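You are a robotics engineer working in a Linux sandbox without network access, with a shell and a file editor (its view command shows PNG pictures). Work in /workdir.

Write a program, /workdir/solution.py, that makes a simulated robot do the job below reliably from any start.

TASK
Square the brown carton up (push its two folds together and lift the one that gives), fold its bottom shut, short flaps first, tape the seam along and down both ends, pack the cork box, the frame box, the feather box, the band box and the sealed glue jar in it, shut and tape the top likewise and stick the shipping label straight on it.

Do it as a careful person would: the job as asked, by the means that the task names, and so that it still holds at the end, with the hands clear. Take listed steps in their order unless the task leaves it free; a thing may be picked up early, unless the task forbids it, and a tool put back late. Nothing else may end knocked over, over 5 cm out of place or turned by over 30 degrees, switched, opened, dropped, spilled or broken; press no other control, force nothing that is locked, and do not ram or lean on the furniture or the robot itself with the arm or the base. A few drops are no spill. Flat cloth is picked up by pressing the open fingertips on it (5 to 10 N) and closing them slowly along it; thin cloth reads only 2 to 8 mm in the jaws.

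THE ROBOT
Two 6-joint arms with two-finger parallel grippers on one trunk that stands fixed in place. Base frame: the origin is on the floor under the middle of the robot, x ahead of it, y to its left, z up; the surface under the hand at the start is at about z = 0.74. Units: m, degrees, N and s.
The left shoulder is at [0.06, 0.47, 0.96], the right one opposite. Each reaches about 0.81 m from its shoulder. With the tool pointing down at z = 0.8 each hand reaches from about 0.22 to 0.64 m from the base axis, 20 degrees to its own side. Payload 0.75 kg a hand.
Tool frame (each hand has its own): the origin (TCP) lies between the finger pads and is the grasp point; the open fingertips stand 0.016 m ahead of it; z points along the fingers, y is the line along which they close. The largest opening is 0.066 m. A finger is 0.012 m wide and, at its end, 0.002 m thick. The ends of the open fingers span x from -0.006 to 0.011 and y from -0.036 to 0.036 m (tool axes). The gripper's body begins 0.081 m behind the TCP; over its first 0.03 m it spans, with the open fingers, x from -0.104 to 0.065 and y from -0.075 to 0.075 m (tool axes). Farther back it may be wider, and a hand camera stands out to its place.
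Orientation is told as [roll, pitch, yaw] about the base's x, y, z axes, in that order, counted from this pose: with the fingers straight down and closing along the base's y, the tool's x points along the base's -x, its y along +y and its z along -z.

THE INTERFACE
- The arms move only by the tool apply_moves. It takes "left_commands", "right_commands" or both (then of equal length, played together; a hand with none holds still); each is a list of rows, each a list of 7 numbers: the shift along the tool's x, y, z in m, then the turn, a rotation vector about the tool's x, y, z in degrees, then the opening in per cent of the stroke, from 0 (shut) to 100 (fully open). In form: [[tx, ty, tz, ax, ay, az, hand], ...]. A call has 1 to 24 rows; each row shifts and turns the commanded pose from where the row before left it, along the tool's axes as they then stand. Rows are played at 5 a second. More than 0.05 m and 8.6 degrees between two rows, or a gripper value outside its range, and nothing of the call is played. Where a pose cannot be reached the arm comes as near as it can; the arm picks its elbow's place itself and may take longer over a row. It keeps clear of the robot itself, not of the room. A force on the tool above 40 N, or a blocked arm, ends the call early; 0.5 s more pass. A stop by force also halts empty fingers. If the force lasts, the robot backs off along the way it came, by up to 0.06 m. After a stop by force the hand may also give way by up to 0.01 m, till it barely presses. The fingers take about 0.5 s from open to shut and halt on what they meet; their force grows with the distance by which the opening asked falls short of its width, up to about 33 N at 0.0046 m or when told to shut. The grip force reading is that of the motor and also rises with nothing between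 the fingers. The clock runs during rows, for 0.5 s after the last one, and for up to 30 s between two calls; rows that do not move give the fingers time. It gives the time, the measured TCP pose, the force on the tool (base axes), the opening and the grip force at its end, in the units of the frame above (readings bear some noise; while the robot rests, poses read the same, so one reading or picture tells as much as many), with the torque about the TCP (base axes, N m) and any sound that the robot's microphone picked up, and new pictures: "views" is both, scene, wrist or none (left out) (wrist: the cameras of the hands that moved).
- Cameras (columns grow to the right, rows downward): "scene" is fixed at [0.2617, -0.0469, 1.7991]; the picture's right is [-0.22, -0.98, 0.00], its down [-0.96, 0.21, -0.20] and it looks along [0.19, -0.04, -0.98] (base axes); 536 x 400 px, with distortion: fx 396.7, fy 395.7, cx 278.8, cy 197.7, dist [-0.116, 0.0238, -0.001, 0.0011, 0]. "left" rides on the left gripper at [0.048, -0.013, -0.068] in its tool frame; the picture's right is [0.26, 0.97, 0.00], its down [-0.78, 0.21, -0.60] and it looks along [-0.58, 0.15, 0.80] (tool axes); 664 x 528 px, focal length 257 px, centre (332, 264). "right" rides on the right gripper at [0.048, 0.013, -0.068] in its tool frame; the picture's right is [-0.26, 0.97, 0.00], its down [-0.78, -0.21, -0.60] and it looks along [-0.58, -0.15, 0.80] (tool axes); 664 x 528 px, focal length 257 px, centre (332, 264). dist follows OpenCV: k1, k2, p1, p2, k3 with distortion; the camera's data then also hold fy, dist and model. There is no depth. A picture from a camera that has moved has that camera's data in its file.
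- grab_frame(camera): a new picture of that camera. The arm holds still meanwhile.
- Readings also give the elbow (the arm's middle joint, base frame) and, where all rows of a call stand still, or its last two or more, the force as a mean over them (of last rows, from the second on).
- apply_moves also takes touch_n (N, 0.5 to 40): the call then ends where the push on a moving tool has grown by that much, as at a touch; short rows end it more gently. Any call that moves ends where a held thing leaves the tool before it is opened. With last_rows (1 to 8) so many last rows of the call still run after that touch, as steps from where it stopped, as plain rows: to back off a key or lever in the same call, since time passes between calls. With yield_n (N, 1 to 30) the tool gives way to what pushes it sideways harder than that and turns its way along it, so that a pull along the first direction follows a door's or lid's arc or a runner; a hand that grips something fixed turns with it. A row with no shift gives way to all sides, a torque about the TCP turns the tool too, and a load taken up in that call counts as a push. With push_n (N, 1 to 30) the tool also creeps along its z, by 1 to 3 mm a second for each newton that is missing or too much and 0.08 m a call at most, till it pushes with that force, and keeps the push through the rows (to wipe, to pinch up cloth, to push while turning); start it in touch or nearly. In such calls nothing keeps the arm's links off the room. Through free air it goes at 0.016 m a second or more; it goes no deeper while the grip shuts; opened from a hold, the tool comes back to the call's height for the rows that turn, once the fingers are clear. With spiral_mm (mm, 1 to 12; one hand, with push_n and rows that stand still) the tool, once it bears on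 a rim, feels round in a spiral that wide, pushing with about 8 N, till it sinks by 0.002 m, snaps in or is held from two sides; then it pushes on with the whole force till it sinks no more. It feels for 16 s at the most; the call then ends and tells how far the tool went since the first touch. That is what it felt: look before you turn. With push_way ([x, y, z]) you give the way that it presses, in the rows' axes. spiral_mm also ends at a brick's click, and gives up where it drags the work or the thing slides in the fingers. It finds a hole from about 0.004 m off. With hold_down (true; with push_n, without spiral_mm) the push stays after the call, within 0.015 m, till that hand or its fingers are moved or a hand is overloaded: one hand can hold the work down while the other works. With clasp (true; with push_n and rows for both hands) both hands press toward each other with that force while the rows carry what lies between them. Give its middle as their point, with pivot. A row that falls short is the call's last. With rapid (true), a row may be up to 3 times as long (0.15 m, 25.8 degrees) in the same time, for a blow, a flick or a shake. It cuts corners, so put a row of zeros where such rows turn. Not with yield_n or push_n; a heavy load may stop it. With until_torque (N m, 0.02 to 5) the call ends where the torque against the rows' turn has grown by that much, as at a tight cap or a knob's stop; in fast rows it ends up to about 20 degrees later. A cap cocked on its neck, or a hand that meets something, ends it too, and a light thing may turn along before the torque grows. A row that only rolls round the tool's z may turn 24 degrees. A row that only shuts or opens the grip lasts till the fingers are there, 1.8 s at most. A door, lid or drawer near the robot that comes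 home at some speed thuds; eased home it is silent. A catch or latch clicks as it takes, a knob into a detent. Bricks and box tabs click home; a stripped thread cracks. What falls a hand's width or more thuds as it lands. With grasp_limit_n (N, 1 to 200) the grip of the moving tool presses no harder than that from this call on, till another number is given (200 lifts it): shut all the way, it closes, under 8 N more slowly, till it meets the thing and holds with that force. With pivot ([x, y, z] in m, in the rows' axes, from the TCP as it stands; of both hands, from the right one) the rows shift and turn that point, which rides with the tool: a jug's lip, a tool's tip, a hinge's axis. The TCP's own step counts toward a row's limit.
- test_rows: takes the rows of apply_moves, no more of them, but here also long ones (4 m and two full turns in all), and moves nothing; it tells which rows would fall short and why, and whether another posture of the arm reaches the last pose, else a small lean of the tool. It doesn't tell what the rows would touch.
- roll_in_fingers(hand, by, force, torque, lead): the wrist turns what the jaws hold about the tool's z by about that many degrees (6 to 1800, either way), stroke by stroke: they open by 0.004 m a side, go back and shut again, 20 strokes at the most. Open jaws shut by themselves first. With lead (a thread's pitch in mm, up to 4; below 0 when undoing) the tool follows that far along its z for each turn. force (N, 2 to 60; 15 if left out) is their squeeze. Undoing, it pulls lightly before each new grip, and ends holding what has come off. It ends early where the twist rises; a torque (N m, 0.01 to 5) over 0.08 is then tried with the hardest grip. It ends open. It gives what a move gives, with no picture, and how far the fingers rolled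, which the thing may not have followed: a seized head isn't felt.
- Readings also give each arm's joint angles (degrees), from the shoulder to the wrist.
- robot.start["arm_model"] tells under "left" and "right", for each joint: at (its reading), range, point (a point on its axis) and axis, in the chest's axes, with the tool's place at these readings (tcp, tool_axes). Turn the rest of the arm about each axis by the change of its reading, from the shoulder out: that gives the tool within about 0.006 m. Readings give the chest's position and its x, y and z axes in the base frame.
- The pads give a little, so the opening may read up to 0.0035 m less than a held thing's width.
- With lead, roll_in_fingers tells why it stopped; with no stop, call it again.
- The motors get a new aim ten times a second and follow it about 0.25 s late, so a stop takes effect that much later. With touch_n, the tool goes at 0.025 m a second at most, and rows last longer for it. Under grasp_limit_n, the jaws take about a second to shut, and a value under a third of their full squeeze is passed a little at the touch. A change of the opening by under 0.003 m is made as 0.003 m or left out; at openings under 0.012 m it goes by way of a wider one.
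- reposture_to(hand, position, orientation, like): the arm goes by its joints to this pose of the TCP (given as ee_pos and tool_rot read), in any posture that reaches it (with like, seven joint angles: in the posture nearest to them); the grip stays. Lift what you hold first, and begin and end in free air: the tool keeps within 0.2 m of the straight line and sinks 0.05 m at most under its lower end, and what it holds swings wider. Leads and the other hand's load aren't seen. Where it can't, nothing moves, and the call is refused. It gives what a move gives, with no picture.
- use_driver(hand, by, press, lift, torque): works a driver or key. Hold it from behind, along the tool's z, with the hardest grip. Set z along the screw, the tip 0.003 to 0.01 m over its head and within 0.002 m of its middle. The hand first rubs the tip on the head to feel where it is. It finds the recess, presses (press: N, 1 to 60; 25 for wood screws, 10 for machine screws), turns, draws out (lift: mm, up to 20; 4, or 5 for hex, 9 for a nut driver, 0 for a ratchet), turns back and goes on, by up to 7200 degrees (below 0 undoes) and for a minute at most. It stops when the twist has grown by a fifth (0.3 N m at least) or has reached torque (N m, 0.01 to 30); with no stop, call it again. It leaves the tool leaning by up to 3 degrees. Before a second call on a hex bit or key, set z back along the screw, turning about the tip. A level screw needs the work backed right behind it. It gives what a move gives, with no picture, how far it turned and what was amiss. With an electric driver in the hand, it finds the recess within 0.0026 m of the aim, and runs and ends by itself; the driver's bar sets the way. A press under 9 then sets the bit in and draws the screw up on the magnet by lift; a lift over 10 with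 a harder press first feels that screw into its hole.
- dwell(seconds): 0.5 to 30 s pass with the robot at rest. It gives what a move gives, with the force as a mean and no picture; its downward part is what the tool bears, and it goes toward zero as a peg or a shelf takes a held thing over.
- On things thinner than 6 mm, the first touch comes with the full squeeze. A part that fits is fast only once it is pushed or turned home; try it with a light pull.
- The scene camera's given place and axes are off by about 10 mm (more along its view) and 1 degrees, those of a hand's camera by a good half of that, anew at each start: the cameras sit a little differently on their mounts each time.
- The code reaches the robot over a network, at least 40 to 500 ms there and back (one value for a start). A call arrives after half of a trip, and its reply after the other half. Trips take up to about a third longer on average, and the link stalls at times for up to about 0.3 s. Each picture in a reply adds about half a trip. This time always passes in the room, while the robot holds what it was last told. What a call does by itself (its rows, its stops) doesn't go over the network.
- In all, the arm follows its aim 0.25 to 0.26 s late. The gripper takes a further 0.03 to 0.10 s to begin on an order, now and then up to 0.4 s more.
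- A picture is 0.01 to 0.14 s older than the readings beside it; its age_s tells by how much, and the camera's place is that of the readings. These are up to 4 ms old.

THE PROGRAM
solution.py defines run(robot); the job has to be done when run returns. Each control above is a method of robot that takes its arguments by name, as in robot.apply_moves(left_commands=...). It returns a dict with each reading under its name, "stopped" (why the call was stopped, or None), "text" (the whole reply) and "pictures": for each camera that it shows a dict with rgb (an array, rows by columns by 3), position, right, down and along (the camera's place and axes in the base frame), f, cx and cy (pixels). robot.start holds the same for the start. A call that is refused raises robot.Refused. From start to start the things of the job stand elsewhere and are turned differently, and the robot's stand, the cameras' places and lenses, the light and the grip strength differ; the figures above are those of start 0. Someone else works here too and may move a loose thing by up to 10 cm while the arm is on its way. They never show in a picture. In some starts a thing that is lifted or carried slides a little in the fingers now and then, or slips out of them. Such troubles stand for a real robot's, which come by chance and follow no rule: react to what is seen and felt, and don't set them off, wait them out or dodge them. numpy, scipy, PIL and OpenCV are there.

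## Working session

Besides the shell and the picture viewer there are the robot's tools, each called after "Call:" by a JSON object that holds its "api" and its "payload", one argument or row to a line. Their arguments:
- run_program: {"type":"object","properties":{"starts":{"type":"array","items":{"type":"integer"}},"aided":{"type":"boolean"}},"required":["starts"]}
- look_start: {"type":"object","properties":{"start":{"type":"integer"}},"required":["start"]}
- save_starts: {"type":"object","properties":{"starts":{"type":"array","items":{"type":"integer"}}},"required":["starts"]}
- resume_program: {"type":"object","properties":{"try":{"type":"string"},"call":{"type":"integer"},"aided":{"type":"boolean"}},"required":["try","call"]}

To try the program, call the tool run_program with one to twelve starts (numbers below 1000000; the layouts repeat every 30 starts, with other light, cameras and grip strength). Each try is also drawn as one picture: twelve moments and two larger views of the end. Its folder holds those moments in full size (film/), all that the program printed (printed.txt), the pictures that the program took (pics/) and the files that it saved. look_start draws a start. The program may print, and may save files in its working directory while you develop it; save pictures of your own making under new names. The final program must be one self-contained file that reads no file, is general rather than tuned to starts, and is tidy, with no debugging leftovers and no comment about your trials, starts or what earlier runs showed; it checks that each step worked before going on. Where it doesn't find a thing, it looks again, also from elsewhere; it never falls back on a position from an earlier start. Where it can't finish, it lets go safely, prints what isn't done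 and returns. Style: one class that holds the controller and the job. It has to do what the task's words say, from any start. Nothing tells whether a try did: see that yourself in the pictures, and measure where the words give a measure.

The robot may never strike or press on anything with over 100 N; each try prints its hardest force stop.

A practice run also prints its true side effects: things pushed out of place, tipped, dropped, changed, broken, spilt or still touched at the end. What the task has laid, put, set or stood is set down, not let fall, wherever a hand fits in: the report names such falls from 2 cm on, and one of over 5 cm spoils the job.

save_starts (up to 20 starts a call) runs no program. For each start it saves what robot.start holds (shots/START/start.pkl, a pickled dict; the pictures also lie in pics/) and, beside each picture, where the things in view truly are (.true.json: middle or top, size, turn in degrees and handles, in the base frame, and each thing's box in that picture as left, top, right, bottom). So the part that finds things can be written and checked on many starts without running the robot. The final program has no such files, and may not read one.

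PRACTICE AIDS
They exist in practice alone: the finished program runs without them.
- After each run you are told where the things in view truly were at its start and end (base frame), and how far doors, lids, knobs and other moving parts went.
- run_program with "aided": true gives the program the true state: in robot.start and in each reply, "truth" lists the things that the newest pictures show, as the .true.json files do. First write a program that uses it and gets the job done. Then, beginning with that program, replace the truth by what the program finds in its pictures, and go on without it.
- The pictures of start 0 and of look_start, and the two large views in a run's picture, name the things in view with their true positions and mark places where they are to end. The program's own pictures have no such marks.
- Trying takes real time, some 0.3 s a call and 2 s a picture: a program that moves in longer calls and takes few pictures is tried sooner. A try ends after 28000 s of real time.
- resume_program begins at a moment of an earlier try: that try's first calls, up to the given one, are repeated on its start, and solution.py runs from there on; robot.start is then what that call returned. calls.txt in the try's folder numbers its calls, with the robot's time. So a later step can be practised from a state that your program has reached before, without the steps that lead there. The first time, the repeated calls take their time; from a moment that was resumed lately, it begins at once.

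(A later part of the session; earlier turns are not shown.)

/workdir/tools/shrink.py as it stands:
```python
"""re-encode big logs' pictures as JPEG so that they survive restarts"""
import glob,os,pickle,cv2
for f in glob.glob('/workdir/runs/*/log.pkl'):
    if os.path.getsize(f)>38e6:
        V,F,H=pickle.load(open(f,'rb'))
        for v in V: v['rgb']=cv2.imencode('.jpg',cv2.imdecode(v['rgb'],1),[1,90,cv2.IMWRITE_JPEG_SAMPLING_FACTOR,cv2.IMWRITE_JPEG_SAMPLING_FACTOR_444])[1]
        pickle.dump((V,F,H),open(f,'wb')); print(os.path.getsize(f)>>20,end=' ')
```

Call:
{"api": "run_program", "payload": {
  "starts": [12,13,14,17,21,22,23,24,25,26],
  "aided": true
}}

```text
start 12: the program ran to its end; ended at 1871 s after 826 calls; force stops 0; side effects: none; picture: runs/100_start12/film.png
truly, at the start (base frame, m): brown carton middle [0.517, -0.237, 0.742], turned -96.0 degrees; cork box middle [0.331, -0.028, 0.753], turned -124.0 degrees; brown carton inside top [0.472, -0.233, 0.819], turned -96.0 degrees; frame box middle [0.476, -0.012, 0.76], turned -116.0 degrees; feather box middle [0.335, 0.118, 0.755], turned -107.0 degrees; band box middle [0.479, 0.093, 0.754], turned 0.0 degrees; sealed glue jar middle [0.417, 0.189, 0.759], turned 98.0 degrees; shipping label middle [0.593, 0.008, 0.815], turned -96.0 degrees; brown carton back bottom flap middle [0.413, -0.377, 0.751], turned to 0.0 degrees (shut 90.0, open 0.0); brown carton back wall middle [0.502, -0.386, 0.751], turned to 178.0 degrees (shut 90.0, open 0.0); brown carton front bottom flap middle [0.428, -0.228, 0.742], turned to -0.0 degrees (shut 90.0, open 0.0); brown carton left bottom flap middle [0.435, -0.199, 0.748], turned to 0.0 degrees (shut 90.0, open 0.0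); brown carton back top flap middle [0.59, -0.395, 0.751], turned to 0.0 degrees (shut 90.0, open 0.0); brown carton left wall middle [0.52, -0.207, 0.748], turned to 2.0 degrees (shut 90.0, open 0.0); brown carton front top flap middle [0.605, -0.246, 0.742], turned to -0.0 degrees (shut 90.0, open 0.0); brown carton left top flap middle [0.604, -0.216, 0.748], turned to 0.0 degrees (shut 90.0, open 0.0)
truly, at the end (base frame, m): brown carton middle [0.435, -0.072, 0.792], turned -42.0 degrees; shipping label middle [0.408, -0.109, 0.845], turned -132.0 degrees; glued skirt middle [0.355, -0.808, 0.781], turned 90.0 degrees; glued skirt middle [0.445, -0.808, 0.781], turned 90.0 degrees; red tape gun middle [0.522, -0.632, 0.769], turned 15.0 degrees; glued skirt middle [0.4, -0.892, 0.781], turned 90.0 degrees; glued skirt middle [0.535, -0.808, 0.781], turned 90.0 degrees; glued skirt middle [0.49, -0.892, 0.781], turned 90.0 degrees
truly, parts that move: brown carton back bottom flap turns from 90 (shut) to 0 (open) degrees: 0 at the start, -22.4 to 90.4 on the way, 90 at the end; brown carton back wall turns from 90 (shut) to 0 (open) degrees: 178 at the start, 45 to 178 on the way, 92 at the end; brown carton front bottom flap turns from 90 (shut) to 0 (open) degrees: -0 at the start, -26.8 to 90.4 on the way, 90 at the end; brown carton left bottom flap turns from 90 (shut) to 0 (open) degrees: 0 at the start, 0 to 151.5 on the way, 89.7 at the end; brown carton back top flap turns from 90 (shut) to 0 (open) degrees: 0 at the start, -52.8 to 90.3 on the way, 90.2 at the end; brown carton left wall turns from 90 (shut) to 0 (open) degrees: 2 at the start, 2 to 135 on the way, 88 at the end; brown carton front top flap turns from 90 (shut) to 0 (open) degrees: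 -0 at the start, -49.3 to 90.4 on the way, 90.3 at the end; brown carton left top flap turns from 90 (shut) to 0 (open) degrees: 0 at the start, 0 to 146.4 on the way, 90.1 at the end

start 13: the program ran to its end; ended at 1949 s after 830 calls; force stops 0; side effects: none; picture: runs/100_start13/film.png
truly, at the start (base frame, m): brown carton middle [0.389, -0.169, 0.742], turned -68.0 degrees; cork box middle [0.409, 0.05, 0.753], turned 140.0 degrees; brown carton inside top [0.348, -0.185, 0.818], turned -68.0 degrees; frame box middle [0.42, 0.166, 0.76], turned 126.0 degrees; feather box middle [0.315, 0.196, 0.755], turned -92.0 degrees; band box middle [0.515, 0.183, 0.754], turned 170.0 degrees; sealed glue jar middle [0.661, 0.188, 0.759], turned -61.0 degrees; shipping label middle [0.584, 0.059, 0.815], turned -101.0 degrees; brown carton left bottom flap middle [0.299, -0.173, 0.748], turned to 0.0 degrees (shut 90.0, open 0.0); brown carton left wall middle [0.378, -0.141, 0.748], turned to 2.0 degrees (shut 90.0, open 0.0); brown carton front bottom flap middle [0.307, -0.202, 0.742], turned to 0.0 degrees (shut 90.0, open 0.0); brown carton left top flap middle [0.457, -0.109, 0.748], turned to 0.0 degrees (shut 90.0, open 0.0); brown carton front top flap middle [0.472, -0.135, 0.742], turned to 0.0 degrees (shut 90.0, open 0.0); brown carton back bottom flap middle [0.363, -0.341, 0.751], turned to 0.0 degrees (shut 90.0, open 0.0); brown carton back wall middle [0.446, -0.308, 0.751], turned to 178.0 degrees (shut 90.0, open 0.0); label feeder middle [0.609, 0.055, 0.777], turned -101.0 degrees
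truly, at the end (base frame, m): shipping label middle [0.414, -0.108, 0.845], turned -132.0 degrees; glued skirt middle [0.355, -0.758, 0.781], turned 90.0 degrees; glued skirt middle [0.445, -0.758, 0.781], turned 90.0 degrees; glued skirt middle [0.4, -0.842, 0.781], turned 90.0 degrees; glued skirt middle [0.535, -0.758, 0.781], turned 90.0 degrees; red tape gun middle [0.522, -0.503, 0.769], turned 20.0 degrees; glued skirt middle [0.49, -0.842, 0.781], turned 90.0 degrees; blank cork middle [0.335, -0.934, 0.757], turned -90.0 degrees
truly, parts that move: brown carton left bottom flap turns from 90 (shut) to 0 (open) degrees: 0 at the start, 0 to 151.6 on the way, 89.8 at the end; brown carton left wall turns from 90 (shut) to 0 (open) degrees: 2 at the start, 2 to 135 on the way, 89 at the end; brown carton front bottom flap turns from 90 (shut) to 0 (open) degrees: 0 at the start, -27.3 to 90.6 on the way, 90.1 at the end; brown carton left top flap turns from 90 (shut) to 0 (open) degrees: 0 at the start, 0 to 149.1 on the way, 91 at the end; brown carton front top flap turns from 90 (shut) to 0 (open) degrees: 0 at the start, -49.8 to 90.4 on the way, 90.4 at the end; brown carton back bottom flap turns from 90 (shut) to 0 (open) degrees: 0 at the start, -22.4 to 90.6 on the way, 90 at the end; brown carton back wall turns from 90 (shut) to 0 (open) degrees: 178 at the start, 45 to 178 on the way, 91 at the end; brown carton back top flap turns from 90 (shut) to 0 (open) degrees: 0 at the start, -56.6 to 90.4 on the way, 90.2 at the end

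start 14: the program ran to its end; ended at 2219 s after 889 calls; force stops 0; side effects: none; picture: runs/100_start14/film.png
truly, at the start (base frame, m): brown carton middle [0.399, -0.072, 0.742], turned -61.0 degrees; cork box middle [0.319, 0.207, 0.753], turned -61.0 degrees; brown carton inside top [0.36, -0.093, 0.819], turned -61.0 degrees; frame box middle [0.48, 0.174, 0.76], turned 112.0 degrees; feather box middle [0.338, 0.339, 0.755], turned -30.0 degrees; band box middle [0.533, 0.287, 0.754], turned 102.0 degrees; sealed glue jar middle [0.63, 0.299, 0.759], turned 28.0 degrees; shipping label middle [0.601, 0.145, 0.815], turned -87.0 degrees; brown carton left bottom flap middle [0.31, -0.087, 0.748], turned to 0.0 degrees (shut 90.0, open 0.0); brown carton left wall middle [0.385, -0.045, 0.748], turned to 2.0 degrees (shut 90.0, open 0.0); brown carton front bottom flap middle [0.321, -0.115, 0.742], turned to -0.0 degrees (shut 90.0, open 0.0); brown carton left top flap middle [0.459, -0.004, 0.748], turned to 0.0 degrees (shut 90.0, open 0.0); brown carton front top flap middle [0.477, -0.029, 0.742], turned to -0.0 degrees (shut 90.0, open 0.0); brown carton back bottom flap middle [0.394, -0.246, 0.751], turned to 0.0 degrees (shut 90.0, open 0.0); brown carton back wall middle [0.472, -0.203, 0.751], turned to 178.0 degrees (shut 90.0, open 0.0); brown carton back top flap middle [0.549, -0.16, 0.751], turned to 0.0 degrees (shut 90.0, open 0.0)
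truly, at the end (base frame, m): brown carton middle [0.439, -0.07, 0.792], turned -41.0 degrees; shipping label middle [0.409, -0.109, 0.845], turned -130.0 degrees; glued skirt middle [0.355, -0.658, 0.781], turned 90.0 degrees; glued skirt middle [0.445, -0.658, 0.781], turned 90.0 degrees; glued skirt middle [0.4, -0.742, 0.781], turned 90.0 degrees; glued skirt middle [0.49, -0.742, 0.781], turned 90.0 degrees; glued skirt middle [0.535, -0.658, 0.781], turned 90.0 degrees; blank cork middle [0.335, -0.834, 0.757], turned -90.0 degrees; red tape gun middle [0.515, -0.444, 0.769], turned -11.0 degrees; blank cork middle [0.335, -0.882, 0.757], turned -90.0 degrees
truly, parts that move: brown carton left bottom flap turns from 90 (shut) to 0 (open) degrees: 0 at the start, -1.5 to 151.4 on the way, 89.7 at the end; brown carton left wall turns from 90 (shut) to 0 (open) degrees: 2 at the start, 2 to 135 on the way, 87.9 at the end; brown carton front bottom flap turns from 90 (shut) to 0 (open) degrees: -0 at the start, -27.5 to 90.4 on the way, 89.9 at the end; brown carton left top flap turns from 90 (shut) to 0 (open) degrees: 0 at the start, -1.6 to 148 on the way, 90 at the end; brown carton front top flap turns from 90 (shut) to 0 (open) degrees: -0 at the start, -53.2 to 90.4 on the way, 90.3 at the end; brown carton back bottom flap turns from 90 (shut) to 0 (open) degrees: 0 at the start, -26.7 to 90.4 on the way, 90 at the end; brown carton back wall turns from 90 (shut) to 0 (open) degrees: 178 at the start, 45 to 178 on the way, 92.1 at the end; brown carton back top flap turns from 90 (shut) to 0 (open) degrees: 0 at the start, -50.8 to 90.3 on the way, 90.2 at the end

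start 17: the program ran to its end; ended at 1841 s after 777 calls; force stops 0; side effects: none; picture: runs/100_start17/film.png
truly, at the start (base frame, m): brown carton middle [0.461, -0.116, 0.742], turned -70.0 degrees; cork box middle [0.434, 0.066, 0.753], turned 18.0 degrees; brown carton inside top [0.419, -0.131, 0.819], turned -70.0 degrees; frame box middle [0.502, 0.197, 0.76], turned -180.0 degrees; feather box middle [0.39, 0.246, 0.755], turned 103.0 degrees; band box middle [0.501, 0.303, 0.754], turned -159.0 degrees; sealed glue jar middle [0.559, 0.069, 0.759], turned 98.0 degrees; shipping label middle [0.616, 0.181, 0.815], turned -80.0 degrees; brown carton left bottom flap middle [0.37, -0.117, 0.748], turned to 0.0 degrees (shut 90.0, open 0.0); brown carton front bottom flap middle [0.377, -0.147, 0.742], turned to -0.0 degrees (shut 90.0, open 0.0); brown carton left wall middle [0.45, -0.087, 0.748], turned to 2.0 degrees (shut 90.0, open 0.0); brown carton back bottom flap middle [0.429, -0.287, 0.751], turned to 0.0 degrees (shut 90.0, open 0.0); brown carton back wall middle [0.513, -0.256, 0.751], turned to 178.0 degrees (shut 90.0, open 0.0); brown carton left top flap middle [0.53, -0.058, 0.748], turned to 0.0 degrees (shut 90.0, open 0.0); brown carton front top flap middle [0.544, -0.085, 0.742], turned to -0.0 degrees (shut 90.0, open 0.0); brown carton back top flap middle [0.596, -0.225, 0.751], turned to 0.0 degrees (shut 90.0, open 0.0)
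truly, at the end (base frame, m): brown carton middle [0.425, -0.076, 0.792], turned -40.0 degrees; shipping label middle [0.398, -0.115, 0.845], turned -131.0 degrees; glued skirt middle [0.405, -0.708, 0.781], turned 90.0 degrees; glued skirt middle [0.495, -0.708, 0.781], turned 90.0 degrees; glued skirt middle [0.45, -0.792, 0.781], turned 90.0 degrees; glued skirt middle [0.54, -0.792, 0.781], turned 90.0 degrees; glued skirt middle [0.585, -0.708, 0.781], turned 90.0 degrees; red tape gun middle [0.543, -0.494, 0.769], turned -19.0 degrees; blank cork middle [0.385, -0.884, 0.757], turned -90.0 degrees; blank cork middle [0.385, -0.932, 0.757], turned -90.0 degrees
truly, parts that move: brown carton left bottom flap turns from 90 (shut) to 0 (open) degrees: 0 at the start, -0.3 to 149.3 on the way, 89.7 at the end; brown carton front bottom flap turns from 90 (shut) to 0 (open) degrees: -0 at the start, -27.9 to 90.4 on the way, 90.1 at the end; brown carton left wall turns from 90 (shut) to 0 (open) degrees: 2 at the start, 2 to 135 on the way, 87.7 at the end; brown carton back bottom flap turns from 90 (shut) to 0 (open) degrees: 0 at the start, -26.7 to 90.5 on the way, 90 at the end; brown carton back wall turns from 90 (shut) to 0 (open) degrees: 178 at the start, 45 to 178 on the way, 92.3 at the end; brown carton left top flap turns from 90 (shut) to 0 (open) degrees: 0 at the start, 0 to 146 on the way, 90 at the end; brown carton front top flap turns from 90 (shut) to 0 (open) degrees: -0 at the start, -52.2 to 90.4 on the way, 90.4 at the end; brown carton back top flap turns from 90 (shut) to 0 (open) degrees: 0 at the start, -56.8 to 90.4 on the way, 90.2 at the end

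start 21: the program ran to its end; ended at 1889 s after 822 calls; force stops 0; side effects: none; picture: runs/100_start21/film.png
truly, at the start (base frame, m): cork box middle [0.305, 0.04, 0.753], turned -74.0 degrees; brown carton inside top [0.373, -0.159, 0.819], turned -103.0 degrees; frame box middle [0.434, 0.083, 0.76], turned 41.0 degrees; feather box middle [0.301, 0.159, 0.755], turned 0.0 degrees; band box middle [0.59, 0.256, 0.754], turned -108.0 degrees; sealed glue jar middle [0.471, 0.25, 0.759], turned -31.0 degrees; shipping label middle [0.556, 0.026, 0.815], turned -73.0 degrees; brown carton left wall middle [0.423, -0.14, 0.748], turned to 2.0 degrees (shut 90.0, open 0.0); brown carton left bottom flap middle [0.341, -0.121, 0.748], turned to 0.0 degrees (shut 90.0, open 0.0); brown carton front bottom flap middle [0.33, -0.15, 0.742], turned to -0.0 degrees (shut 90.0, open 0.0); brown carton back wall middle [0.384, -0.315, 0.751], turned to 178.0 degrees (shut 90.0, open 0.0); brown carton back bottom flap middle [0.297, -0.296, 0.751], turned to 0.0 degrees (shut 90.0, open 0.0); brown carton left top flap middle [0.506, -0.159, 0.748], turned to 0.0 degrees (shut 90.0, open 0.0); brown carton front top flap middle [0.504, -0.189, 0.742], turned to -0.0 degrees (shut 90.0, open 0.0); brown carton back top flap middle [0.471, -0.335, 0.751], turned to 0.0 degrees (shut 90.0, open 0.0); label feeder middle [0.581, 0.034, 0.777], turned -73.0 degrees
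truly, at the end (base frame, m): brown carton middle [0.425, -0.064, 0.792], turned -39.0 degrees; shipping label middle [0.396, -0.102, 0.845], turned -129.0 degrees; glued skirt middle [0.305, -0.758, 0.781], turned 90.0 degrees; glued skirt middle [0.395, -0.758, 0.781], turned 90.0 degrees; red tape gun middle [0.458, -0.583, 0.769], turned 19.0 degrees; glued skirt middle [0.485, -0.758, 0.781], turned 90.0 degrees; glued skirt middle [0.35, -0.842, 0.781], turned 90.0 degrees; glued skirt middle [0.44, -0.842, 0.781], turned 90.0 degrees; blank cork middle [0.285, -0.934, 0.757], turned -90.0 degrees
truly, parts that move: brown carton left wall turns from 90 (shut) to 0 (open) degrees: 2 at the start, 2 to 135 on the way, 88.7 at the end; brown carton left bottom flap turns from 90 (shut) to 0 (open) degrees: 0 at the start, 0 to 154.4 on the way, 89.7 at the end; brown carton front bottom flap turns from 90 (shut) to 0 (open) degrees: -0 at the start, -25 to 90.5 on the way, 90 at the end; brown carton back wall turns from 90 (shut) to 0 (open) degrees: 178 at the start, 45 to 178 on the way, 91.3 at the end; brown carton back bottom flap turns from 90 (shut) to 0 (open) degrees: 0 at the start, -27.9 to 90.4 on the way, 90.1 at the end; brown carton left top flap turns from 90 (shut) to 0 (open) degrees: 0 at the start, 0 to 144.9 on the way, 90.5 at the end; brown carton front top flap turns from 90 (shut) to 0 (open) degrees: -0 at the start, -49.8 to 90.4 on the way, 90.4 at the end; brown carton back top flap turns from 90 (shut) to 0 (open) degrees: 0 at the start, -57 to 90.4 on the way, 90.2 at the end

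start 22: the program ran to its end; ended at 2083 s after 826 calls; force stops 0; side effects: none; picture: runs/100_start22/film.png
truly, at the start (base frame, m): brown carton middle [0.412, -0.225, 0.742], turned -104.0 degrees; cork box middle [0.347, -0.028, 0.753], turned 77.0 degrees; brown carton inside top [0.369, -0.214, 0.819], turned -104.0 degrees; frame box middle [0.468, 0.086, 0.76], turned -100.0 degrees; feather box middle [0.347, 0.232, 0.755], turned -134.0 degrees; band box middle [0.367, 0.101, 0.754], turned -156.0 degrees; sealed glue jar middle [0.478, 0.188, 0.759], turned -149.0 degrees; shipping label middle [0.579, 0.059, 0.815], turned -117.0 degrees; brown carton left bottom flap middle [0.337, -0.175, 0.748], turned to 0.0 degrees (shut 90.0, open 0.0); brown carton front bottom flap middle [0.326, -0.203, 0.742], turned to -0.0 degrees (shut 90.0, open 0.0); brown carton left wall middle [0.42, -0.195, 0.748], turned to 2.0 degrees (shut 90.0, open 0.0); brown carton back bottom flap middle [0.29, -0.348, 0.751], turned to 0.0 degrees (shut 90.0, open 0.0); brown carton back wall middle [0.376, -0.37, 0.751], turned to 178.0 degrees (shut 90.0, open 0.0); brown carton left top flap middle [0.502, -0.216, 0.748], turned to 0.0 degrees (shut 90.0, open 0.0); brown carton front top flap middle [0.499, -0.246, 0.742], turned to -0.0 degrees (shut 90.0, open 0.0); brown carton back top flap middle [0.462, -0.392, 0.751], turned to 0.0 degrees (shut 90.0, open 0.0)
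truly, at the end (base frame, m): brown carton middle [0.44, -0.068, 0.792], turned -39.0 degrees; shipping label middle [0.413, -0.108, 0.845], turned -129.0 degrees; glued skirt middle [0.355, -0.758, 0.781], turned 90.0 degrees; glued skirt middle [0.445, -0.758, 0.781], turned 90.0 degrees; red tape gun middle [0.487, -0.615, 0.769], turned 10.0 degrees; glued skirt middle [0.4, -0.842, 0.781], turned 90.0 degrees; glued skirt middle [0.535, -0.758, 0.781], turned 90.0 degrees; glued skirt middle [0.49, -0.842, 0.781], turned 90.0 degrees; blank cork middle [0.335, -0.934, 0.757], turned -90.0 degrees
truly, parts that move: brown carton left bottom flap turns from 90 (shut) to 0 (open) degrees: 0 at the start, 0 to 158.3 on the way, 89.7 at the end; brown carton front bottom flap turns from 90 (shut) to 0 (open) degrees: -0 at the start, -28.1 to 90.5 on the way, 90.2 at the end; brown carton left wall turns from 90 (shut) to 0 (open) degrees: 2 at the start, 2 to 135 on the way, 87.5 at the end; brown carton back bottom flap turns from 90 (shut) to 0 (open) degrees: 0 at the start, -26.4 to 90.4 on the way, 90 at the end; brown carton back wall turns from 90 (shut) to 0 (open) degrees: 178 at the start, 45 to 178 on the way, 92.5 at the end; brown carton left top flap turns from 90 (shut) to 0 (open) degrees: 0 at the start, 0 to 146.7 on the way, 90 at the end; brown carton front top flap turns from 90 (shut) to 0 (open) degrees: -0 at the start, -53.6 to 90.4 on the way, 90.4 at the end; brown carton back top flap turns from 90 (shut) to 0 (open) degrees: 0 at the start, -54.2 to 90.3 on the way, 90.2 at the end

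start 23: the program ran to its end; ended at 1932 s after 743 calls; force stops 0; side effects: none; picture: runs/100_start23/film.png
truly, at the start (base frame, m): brown carton middle [0.46, -0.202, 0.742], turned -96.0 degrees; cork box middle [0.346, 0.025, 0.753], turned -28.0 degrees; brown carton inside top [0.416, -0.197, 0.819], turned -96.0 degrees; frame box middle [0.46, -0.027, 0.76], turned -159.0 degrees; feather box middle [0.337, 0.196, 0.755], turned -152.0 degrees; band box middle [0.45, 0.203, 0.754], turned -174.0 degrees; sealed glue jar middle [0.575, 0.231, 0.759], turned 60.0 degrees; shipping label middle [0.585, 0.02, 0.815], turned -90.0 degrees; brown carton left bottom flap middle [0.379, -0.163, 0.748], turned to 0.0 degrees (shut 90.0, open 0.0); brown carton front bottom flap middle [0.372, -0.193, 0.742], turned to -0.0 degrees (shut 90.0, open 0.0); brown carton left wall middle [0.464, -0.172, 0.748], turned to 2.0 degrees (shut 90.0, open 0.0); brown carton back bottom flap middle [0.355, -0.342, 0.751], turned to 0.0 degrees (shut 90.0, open 0.0); brown carton left top flap middle [0.548, -0.182, 0.748], turned to 0.0 degrees (shut 90.0, open 0.0); brown carton back wall middle [0.444, -0.351, 0.751], turned to 178.0 degrees (shut 90.0, open 0.0); brown carton front top flap middle [0.549, -0.212, 0.742], turned to -0.0 degrees (shut 90.0, open 0.0); brown carton back top flap middle [0.532, -0.361, 0.751], turned to 0.0 degrees (shut 90.0, open 0.0)
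truly, at the end (base frame, m): brown carton middle [0.437, -0.071, 0.792], turned -40.0 degrees; cork box middle [0.427, -0.136, 0.761], turned 48.0 degrees; frame box middle [0.4, -0.116, 0.795], turned -135.0 degrees; feather box middle [0.375, -0.089, 0.762], turned -134.0 degrees; shipping label middle [0.585, 0.02, 0.815], turned -90.0 degrees; glued skirt middle [0.355, -0.808, 0.781], turned 90.0 degrees; glued skirt middle [0.445, -0.808, 0.781], turned 90.0 degrees; glued skirt middle [0.4, -0.892, 0.781], turned 90.0 degrees; glued skirt middle [0.535, -0.808, 0.781], turned 90.0 degrees; glued skirt middle [0.49, -0.892, 0.781], turned 90.0 degrees
truly, parts that move: brown carton left bottom flap turns from 90 (shut) to 0 (open) degrees: 0 at the start, 0 to 152.8 on the way, 89.7 at the end; brown carton front bottom flap turns from 90 (shut) to 0 (open) degrees: -0 at the start, -26.7 to 90.7 on the way, 90.1 at the end; brown carton left wall turns from 90 (shut) to 0 (open) degrees: 2 at the start, 2 to 135 on the way, 89.5 at the end; brown carton back bottom flap turns from 90 (shut) to 0 (open) degrees: 0 at the start, -26.8 to 90.7 on the way, 90 at the end; brown carton left top flap turns from 90 (shut) to 0 (open) degrees: 0 at the start, 0 to 143.6 on the way, 87.5 at the end; brown carton back wall turns from 90 (shut) to 0 (open) degrees: 178 at the start, 45 to 178 on the way, 90.5 at the end; brown carton front top flap turns from 90 (shut) to 0 (open) degrees: -0 at the start, -52.3 to 90.4 on the way, 53.3 at the end; brown carton back top flap turns from 90 (shut) to 0 (open) degrees: 0 at the start, -55 to 90.4 on the way, 53.3 at the end

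start 24: the program ran to its end; ended at 1894 s after 782 calls; force stops 0; side effects: batch skirt tipped; batch skirt was pushed out of place; picture: runs/100_start24/film.png
truly, at the start (base frame, m): brown carton middle [0.447, -0.197, 0.742], turned -61.0 degrees; cork box middle [0.515, 0.241, 0.753], turned 98.0 degrees; brown carton inside top [0.408, -0.218, 0.819], turned -61.0 degrees; frame box middle [0.504, 0.078, 0.76], turned 116.0 degrees; feather box middle [0.322, 0.239, 0.755], turned -69.0 degrees; band box middle [0.617, -0.09, 0.754], turned 140.0 degrees; sealed glue jar middle [0.386, 0.127, 0.759], turned 74.0 degrees; shipping label middle [0.616, 0.062, 0.815], turned -100.0 degrees; brown carton left bottom flap middle [0.358, -0.212, 0.748], turned to 0.0 degrees (shut 90.0, open 0.0); brown carton left wall middle [0.432, -0.17, 0.748], turned to 2.0 degrees (shut 90.0, open 0.0); brown carton front bottom flap middle [0.369, -0.24, 0.742], turned to -0.0 degrees (shut 90.0, open 0.0); brown carton left top flap middle [0.507, -0.129, 0.748], turned to 0.0 degrees (shut 90.0, open 0.0); brown carton front top flap middle [0.525, -0.154, 0.742], turned to -0.0 degrees (shut 90.0, open 0.0); brown carton back bottom flap middle [0.442, -0.371, 0.751], turned to 0.0 degrees (shut 90.0, open 0.0); brown carton back wall middle [0.52, -0.328, 0.751], turned to 178.0 degrees (shut 90.0, open 0.0); brown carton back top flap middle [0.597, -0.285, 0.751], turned to 0.0 degrees (shut 90.0, open 0.0)
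truly, at the end (base frame, m): brown carton middle [0.44, -0.075, 0.792], turned -41.0 degrees; shipping label middle [0.414, -0.113, 0.845], turned -132.0 degrees; glued skirt middle [0.31, -0.696, 0.76], turned 14.0 degrees; red tape gun middle [0.457, -0.609, 0.769], turned 35.0 degrees; glued skirt middle [0.445, -0.758, 0.781], turned 90.0 degrees; glued skirt middle [0.4, -0.842, 0.781], turned 90.0 degrees; glued skirt middle [0.535, -0.758, 0.781], turned 90.0 degrees; glued skirt middle [0.49, -0.842, 0.781], turned 90.0 degrees; blank cork middle [0.335, -0.934, 0.757], turned -90.0 degrees
truly, parts that move: brown carton left bottom flap turns from 90 (shut) to 0 (open) degrees: 0 at the start, -0.2 to 156.8 on the way, 89.7 at the end; brown carton left wall turns from 90 (shut) to 0 (open) degrees: 2 at the start, 2 to 135 on the way, 87.7 at the end; brown carton front bottom flap turns from 90 (shut) to 0 (open) degrees: -0 at the start, -27 to 90.5 on the way, 90 at the end; brown carton left top flap turns from 90 (shut) to 0 (open) degrees: 0 at the start, -0.1 to 151.3 on the way, 90.9 at the end; brown carton front top flap turns from 90 (shut) to 0 (open) degrees: -0 at the start, -52.5 to 90.4 on the way, 90.4 at the end; brown carton back bottom flap turns from 90 (shut) to 0 (open) degrees: 0 at the start, -26.4 to 90.5 on the way, 90 at the end; brown carton back wall turns from 90 (shut) to 0 (open) degrees: 178 at the start, 45 to 178 on the way, 92.3 at the end; brown carton back top flap turns from 90 (shut) to 0 (open) degrees: 0 at the start, -55.7 to 90.4 on the way, 90.3 at the end

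start 25: the program ran to its end; ended at 1706 s after 742 calls; force stops 0; side effects: none; picture: runs/100_start25/film.png
truly, at the start (base frame, m): brown carton middle [0.429, -0.1, 0.742], turned -102.0 degrees; cork box middle [0.323, 0.093, 0.753], turned -88.0 degrees; brown carton inside top [0.385, -0.091, 0.819], turned -102.0 degrees; frame box middle [0.454, 0.101, 0.76], turned 160.0 degrees; feather box middle [0.294, 0.206, 0.755], turned -91.0 degrees; band box middle [0.424, 0.228, 0.754], turned 51.0 degrees; sealed glue jar middle [0.547, 0.245, 0.759], turned -71.0 degrees; shipping label middle [0.618, 0.107, 0.815], turned -92.0 degrees; brown carton left bottom flap middle [0.352, -0.053, 0.748], turned to 0.0 degrees (shut 90.0, open 0.0); brown carton front bottom flap middle [0.342, -0.082, 0.742], turned to -0.0 degrees (shut 90.0, open 0.0); brown carton back bottom flap middle [0.311, -0.228, 0.751], turned to 0.0 degrees (shut 90.0, open 0.0); brown carton left wall middle [0.435, -0.071, 0.748], turned to 2.0 degrees (shut 90.0, open 0.0); brown carton back wall middle [0.398, -0.247, 0.751], turned to 178.0 degrees (shut 90.0, open 0.0); brown carton left top flap middle [0.518, -0.088, 0.748], turned to 0.0 degrees (shut 90.0, open 0.0); brown carton front top flap middle [0.516, -0.119, 0.742], turned to -0.0 degrees (shut 90.0, open 0.0); brown carton back top flap middle [0.485, -0.265, 0.751], turned to 0.0 degrees (shut 90.0, open 0.0)
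truly, at the end (base frame, m): brown carton middle [0.445, -0.076, 0.792], turned -43.0 degrees; shipping label middle [0.417, -0.112, 0.845], turned -133.0 degrees; glued skirt middle [0.355, -0.758, 0.781], turned 90.0 degrees; glued skirt middle [0.445, -0.758, 0.781], turned 90.0 degrees; glued skirt middle [0.4, -0.842, 0.781], turned 90.0 degrees; red tape gun middle [0.517, -0.563, 0.769], turned 5.0 degrees; glued skirt middle [0.535, -0.758, 0.781], turned 90.0 degrees; glued skirt middle [0.49, -0.842, 0.781], turned 90.0 degrees; blank cork middle [0.335, -0.934, 0.757], turned -90.0 degrees
truly, parts that move: brown carton left bottom flap turns from 90 (shut) to 0 (open) degrees: 0 at the start, -0.3 to 152.4 on the way, 89.7 at the end; brown carton front bottom flap turns from 90 (shut) to 0 (open) degrees: -0 at the start, -23.8 to 90.5 on the way, 90 at the end; brown carton back bottom flap turns from 90 (shut) to 0 (open) degrees: 0 at the start, -27.6 to 90.5 on the way, 90 at the end; brown carton left wall turns from 90 (shut) to 0 (open) degrees: 2 at the start, 2 to 135 on the way, 88.8 at the end; brown carton back wall turns from 90 (shut) to 0 (open) degrees: 178 at the start, 45 to 178 on the way, 91.2 at the end; brown carton left top flap turns from 90 (shut) to 0 (open) degrees: 0 at the start, 0 to 151.7 on the way, 92.1 at the end; brown carton front top flap turns from 90 (shut) to 0 (open) degrees: -0 at the start, -55 to 90.5 on the way, 90.4 at the end; brown carton back top flap turns from 90 (shut) to 0 (open) degrees: 0 at the start, -53.2 to 90.4 on the way, 90.2 at the end

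start 26: the program ran to its end; ended at 2381 s after 921 calls; force stops 0; side effects: none; picture: runs/100_start26/film.png
truly, at the start (base frame, m): brown carton middle [0.478, -0.163, 0.742], turned -80.0 degrees; cork box middle [0.303, 0.062, 0.753], turned -162.0 degrees; brown carton inside top [0.435, -0.17, 0.819], turned -80.0 degrees; frame box middle [0.444, 0.034, 0.76], turned -163.0 degrees; feather box middle [0.462, 0.255, 0.755], turned -16.0 degrees; band box middle [0.421, 0.135, 0.754], turned -169.0 degrees; sealed glue jar middle [0.313, 0.16, 0.759], turned -99.0 degrees; shipping label middle [0.598, 0.092, 0.815], turned -119.0 degrees; brown carton left bottom flap middle [0.39, -0.148, 0.748], turned to 0.0 degrees (shut 90.0, open 0.0); brown carton front bottom flap middle [0.391, -0.178, 0.742], turned to -0.0 degrees (shut 90.0, open 0.0); brown carton back bottom flap middle [0.416, -0.326, 0.751], turned to 0.0 degrees (shut 90.0, open 0.0); brown carton left wall middle [0.473, -0.133, 0.748], turned to 2.0 degrees (shut 90.0, open 0.0); brown carton back wall middle [0.504, -0.311, 0.751], turned to 178.0 degrees (shut 90.0, open 0.0); brown carton left top flap middle [0.557, -0.119, 0.748], turned to 0.0 degrees (shut 90.0, open 0.0); brown carton front top flap middle [0.566, -0.148, 0.742], turned to -0.0 degrees (shut 90.0, open 0.0); brown carton back top flap middle [0.591, -0.296, 0.751], turned to 0.0 degrees (shut 90.0, open 0.0)
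truly, at the end (base frame, m): brown carton middle [0.433, -0.072, 0.792], turned -41.0 degrees; shipping label middle [0.404, -0.11, 0.845], turned -132.0 degrees; glued skirt middle [0.355, -0.758, 0.781], turned 90.0 degrees; glued skirt middle [0.445, -0.758, 0.781], turned 90.0 degrees; glued skirt middle [0.4, -0.842, 0.781], turned 90.0 degrees; glued skirt middle [0.535, -0.758, 0.781], turned 90.0 degrees; glued skirt middle [0.49, -0.842, 0.781], turned 90.0 degrees; red tape gun middle [0.576, -0.559, 0.769], turned 4.0 degrees; blank cork middle [0.335, -0.934, 0.757], turned -90.0 degrees
truly, parts that move: brown carton left bottom flap turns from 90 (shut) to 0 (open) degrees: 0 at the start, 0 to 154.4 on the way, 89.7 at the end; brown carton front bottom flap turns from 90 (shut) to 0 (open) degrees: -0 at the start, -26.2 to 90.4 on the way, 90 at the end; brown carton back bottom flap turns from 90 (shut) to 0 (open) degrees: 0 at the start, -27.3 to 90.4 on the way, 90 at the end; brown carton left wall turns from 90 (shut) to 0 (open) degrees: 2 at the start, 2 to 135 on the way, 87.7 at the end; brown carton back wall turns from 90 (shut) to 0 (open) degrees: 178 at the start, 45 to 178 on the way, 92.3 at the end; brown carton left top flap turns from 90 (shut) to 0 (open) degrees: 0 at the start, 0 to 145.5 on the way, 90.1 at the end; brown carton front top flap turns from 90 (shut) to 0 (open) degrees: -0 at the start, -52.6 to 90.4 on the way, 90.3 at the end; brown carton back top flap turns from 90 (shut) to 0 (open) degrees: 0 at the start, -55 to 90.3 on the way, 90.2 at the end
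```

```bash
cd /workdir && python3 tools/shrink.py | tail -3; ls runs | tail -15; cat tools/sum.sh; wc -l src/*
```

```text
21 20 21 22 20 18 22 25 20 21 099_start17
099_start18
099_start19
099_start20
099_start38
100_start12
100_start13
100_start14
100_start17
100_start21
100_start22
100_start23
100_start24
100_start25
100_start26
#!/bin/bash
# sum.sh [max lines per run] : mishaps of the last run call
cd /workdir; n=$(ls runs | tail -1 | cut -d_ -f1); for d in runs/${N:-$n}_*; do echo "== ${d#runs/} steps $(grep ^STEP $d/printed.txt | sed 's/STEP \([0-9]*\).* call \([0-9]*\).*/\1:\2/' | tr '\n' ' ') $(grep -c '^ALL DONE' $d/printed.txt | sed 's/1/DONE/;s/0/FAILED/')"; sed 's/ *$//' $d/printed.txt | grep -E "^Mishap|MISHAP|^ERR|^While" | sed 's/ play:[0-9]*//;s/ send:[0-9]*//;s/; the commanded pose is now the measured one//' | head -${1:-6} | cut -c1-${2:-210}; done
    26 src/00_head.py
   155 src/10_geom.py
   204 src/20_shapes.py
   143 src/30_image.py
   367 src/40_motion.py
   251 src/50_vision.py
   161 src/60_goods.py
   167 src/70_setup.py
   145 src/72_stand.py
   338 src/74_shut.py
   144 src/76_pack.py
   103 src/78_label.py
    80 src/90_run.py
    92 src/dev.py
  2376 total
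```

```bash
cd /workdir && tools/sum.sh; python3 tools/roller.py '100_*' | cut -c1-200 | head -40
```

```text
== 100_start12 steps 0:0 1:60 2:147 3:181 4:225 5:332 6:397 7:447 8:491 9:536 10:582 11:626 12:680 13:764 14:799  DONE
Mishap: a move ended early (stopped in row 9 (right hand): the held thing left the tool).
  253 MISHAP seal:1951 take_gun:1805 at 398,-142,866/141 nz-90 err -2,2,0/-0.0 sq 88(91) rb90 bb90 fb90 lb91 l e0,0,0 F-3,3,6
== 100_start13 steps 0:0 1:60 2:156 3:188 4:255 5:338 6:404 7:448 8:492 9:541 10:588 11:632 12:685 13:768 14:803  DONE
== 100_start14 steps 0:0 1:60 2:199 3:272 4:316 5:400 6:466 7:510 8:556 9:602 10:649 11:693 12:746 13:829 14:863  DONE
Mishap: the right arm cannot reach.
  106 MISHAP open_carton:1416 lift_fold:1440 touch:1400 go:689 at 414,-120,744/-122 nz0 err 0,0,-0/-0.1 sq 2(2)  l e-5,-1,0 F-8,10,21 r e-2,0,-0 F-3,-4,2
Mishap: the right arm cannot reach.
  131 MISHAP open_carton:1416 lift_fold:1440 touch:1400 go:689 at 420,-123,744/-124 nz0 err 0,1,-2/-1.0 sq 2(1)  l e-3,1,-0 F-7,10,21 r e-0,0,-1 F-2,-3,3
Mishap: the right arm cannot reach.
  158 MISHAP open_carton:1416 lift_fold:1444 at 429,-128,744/-126 nz0 err 2,-0,-3/-0.5 sq 2(-1)  l e-3,-1,-0 F-7,9,20 r e-6,-4,-2 F-12,-19,18
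== 100_start17 steps 0:0 1:60 2:106 3:140 4:204 5:286 6:351 7:396 8:441 9:487 10:533 11:578 12:632 13:716 14:751  DONE
== 100_start21 steps 0:0 1:60 2:138 3:170 4:214 5:297 6:392 7:440 8:485 9:531 10:579 11:624 12:673 13:757 14:794  DONE
Mishap: the carton is not to be seen.
  336 MISHAP turn_over:2028 tip_over:2014 clasp:1988 see:2353 see:1102 ?
== 100_start22 steps 0:0 1:60 2:126 3:159 4:245 5:328 6:393 7:439 8:484 9:529 10:583 11:628 12:680 13:766 14:800  DONE
== 100_start23 steps 0:0 1:60 2:147 3:181 4:226 5:309 6:374 7:419 8:463 9:509 10:555 11:626 12:676  FAILED
Mishap: a move ended early (stopped in row 18 (left hand): the held thing left the tool).
  568 MISHAP pack:2094 <genexpr>:2094 ferry:1276 put:1201 move:865 travel:854 at 380,-187,793/-82 nz90 err -5,1,-1/0.5 sq 90(94) lb90 fb90 bb90 ft-27 l e0,0,0 F-2,3,0
Mishap: a move ended early (stopped in row 19 (right hand): the held thing left the tool).
  706 MISHAP seal:1952 lay_tape:1910 tape_far_end:1850 move:865 travel:854 at 387,-128,793/-41 nz90 err 1,-0,-0/0.5 sq 90(91) lt90 bt90 ft90 rt93 l e0,0,0 F-2,5,5 r e0,0,0 F-3,-1,-2
Mishap: the right hand has no room to work.
  719 MISHAP seal:1951 take_gun:1795 gun_twist:1784 best:797 at 386,-128,793/-41 nz90 err 1,-0,-1/0.3 sq 90(91) lt90 bt90 ft90 rt93 l e-1,-1,4 F1,-2,20
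== 100_start24 steps 0:0 1:60 2:140 3:185 4:253 5:336 6:401 7:446 8:494 9:516 10:539 11:584 12:636 13:722 14:756  DONE
Mishap: a move ended early (stopped in row 7 (right hand): the held thing left the tool).
  709 MISHAP seal:1954 put_gun_back:1814 lower:1207 go:689 ?
== 100_start25 steps 0:0 1:60 2:117 3:150 4:193 5:276 6:341 7:364 8:408 9:459 10:506 11:550 12:602 13:682 14:716  DONE
== 100_start26 steps 0:0 1:60 2:127 3:161 4:328 5:413 6:479 7:526 8:571 9:637 10:683 11:729 12:778 13:861 14:895  DONE
Mishap: the left arm cannot reach.
  220 MISHAP fold_short_flaps:1725 fold_short_flap:1662 at 399,-151,867/142 nz-90 err -2,3,-2/-0.4 sq 89(91) rb155 bb-13 lb88 fb-12 l e2,-1,4 F5,-11,1 r e1,-1,-1 F-2,-1,-1
Mishap: the left arm cannot reach.
  255 MISHAP fold_short_flaps:1725 fold_short_flap:1662 at 399,-152,867/142 nz-90 err -2,3,-2/-0.4 sq 89(92) rb154 bb-13 lb88 l e1,-1,1 F7,-15,2 r e0,-0,-1 F-3,1,0Traceback (most recent call last):
  File "/workdir/tools/roller.py", line 22, in <module>
    m=re.search(r'\n +%d see carto .* err (\S+)/(\S+)'%f[0],txt); C=shift(C[:3,3]-np.array(m[1].split(','),float)/1e3)@turn(Z,-float(m[2]))@shift(-C[:3,3])@C
                                                                                           ~^^^
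TypeError: 'NoneType' object is not subscriptable
```

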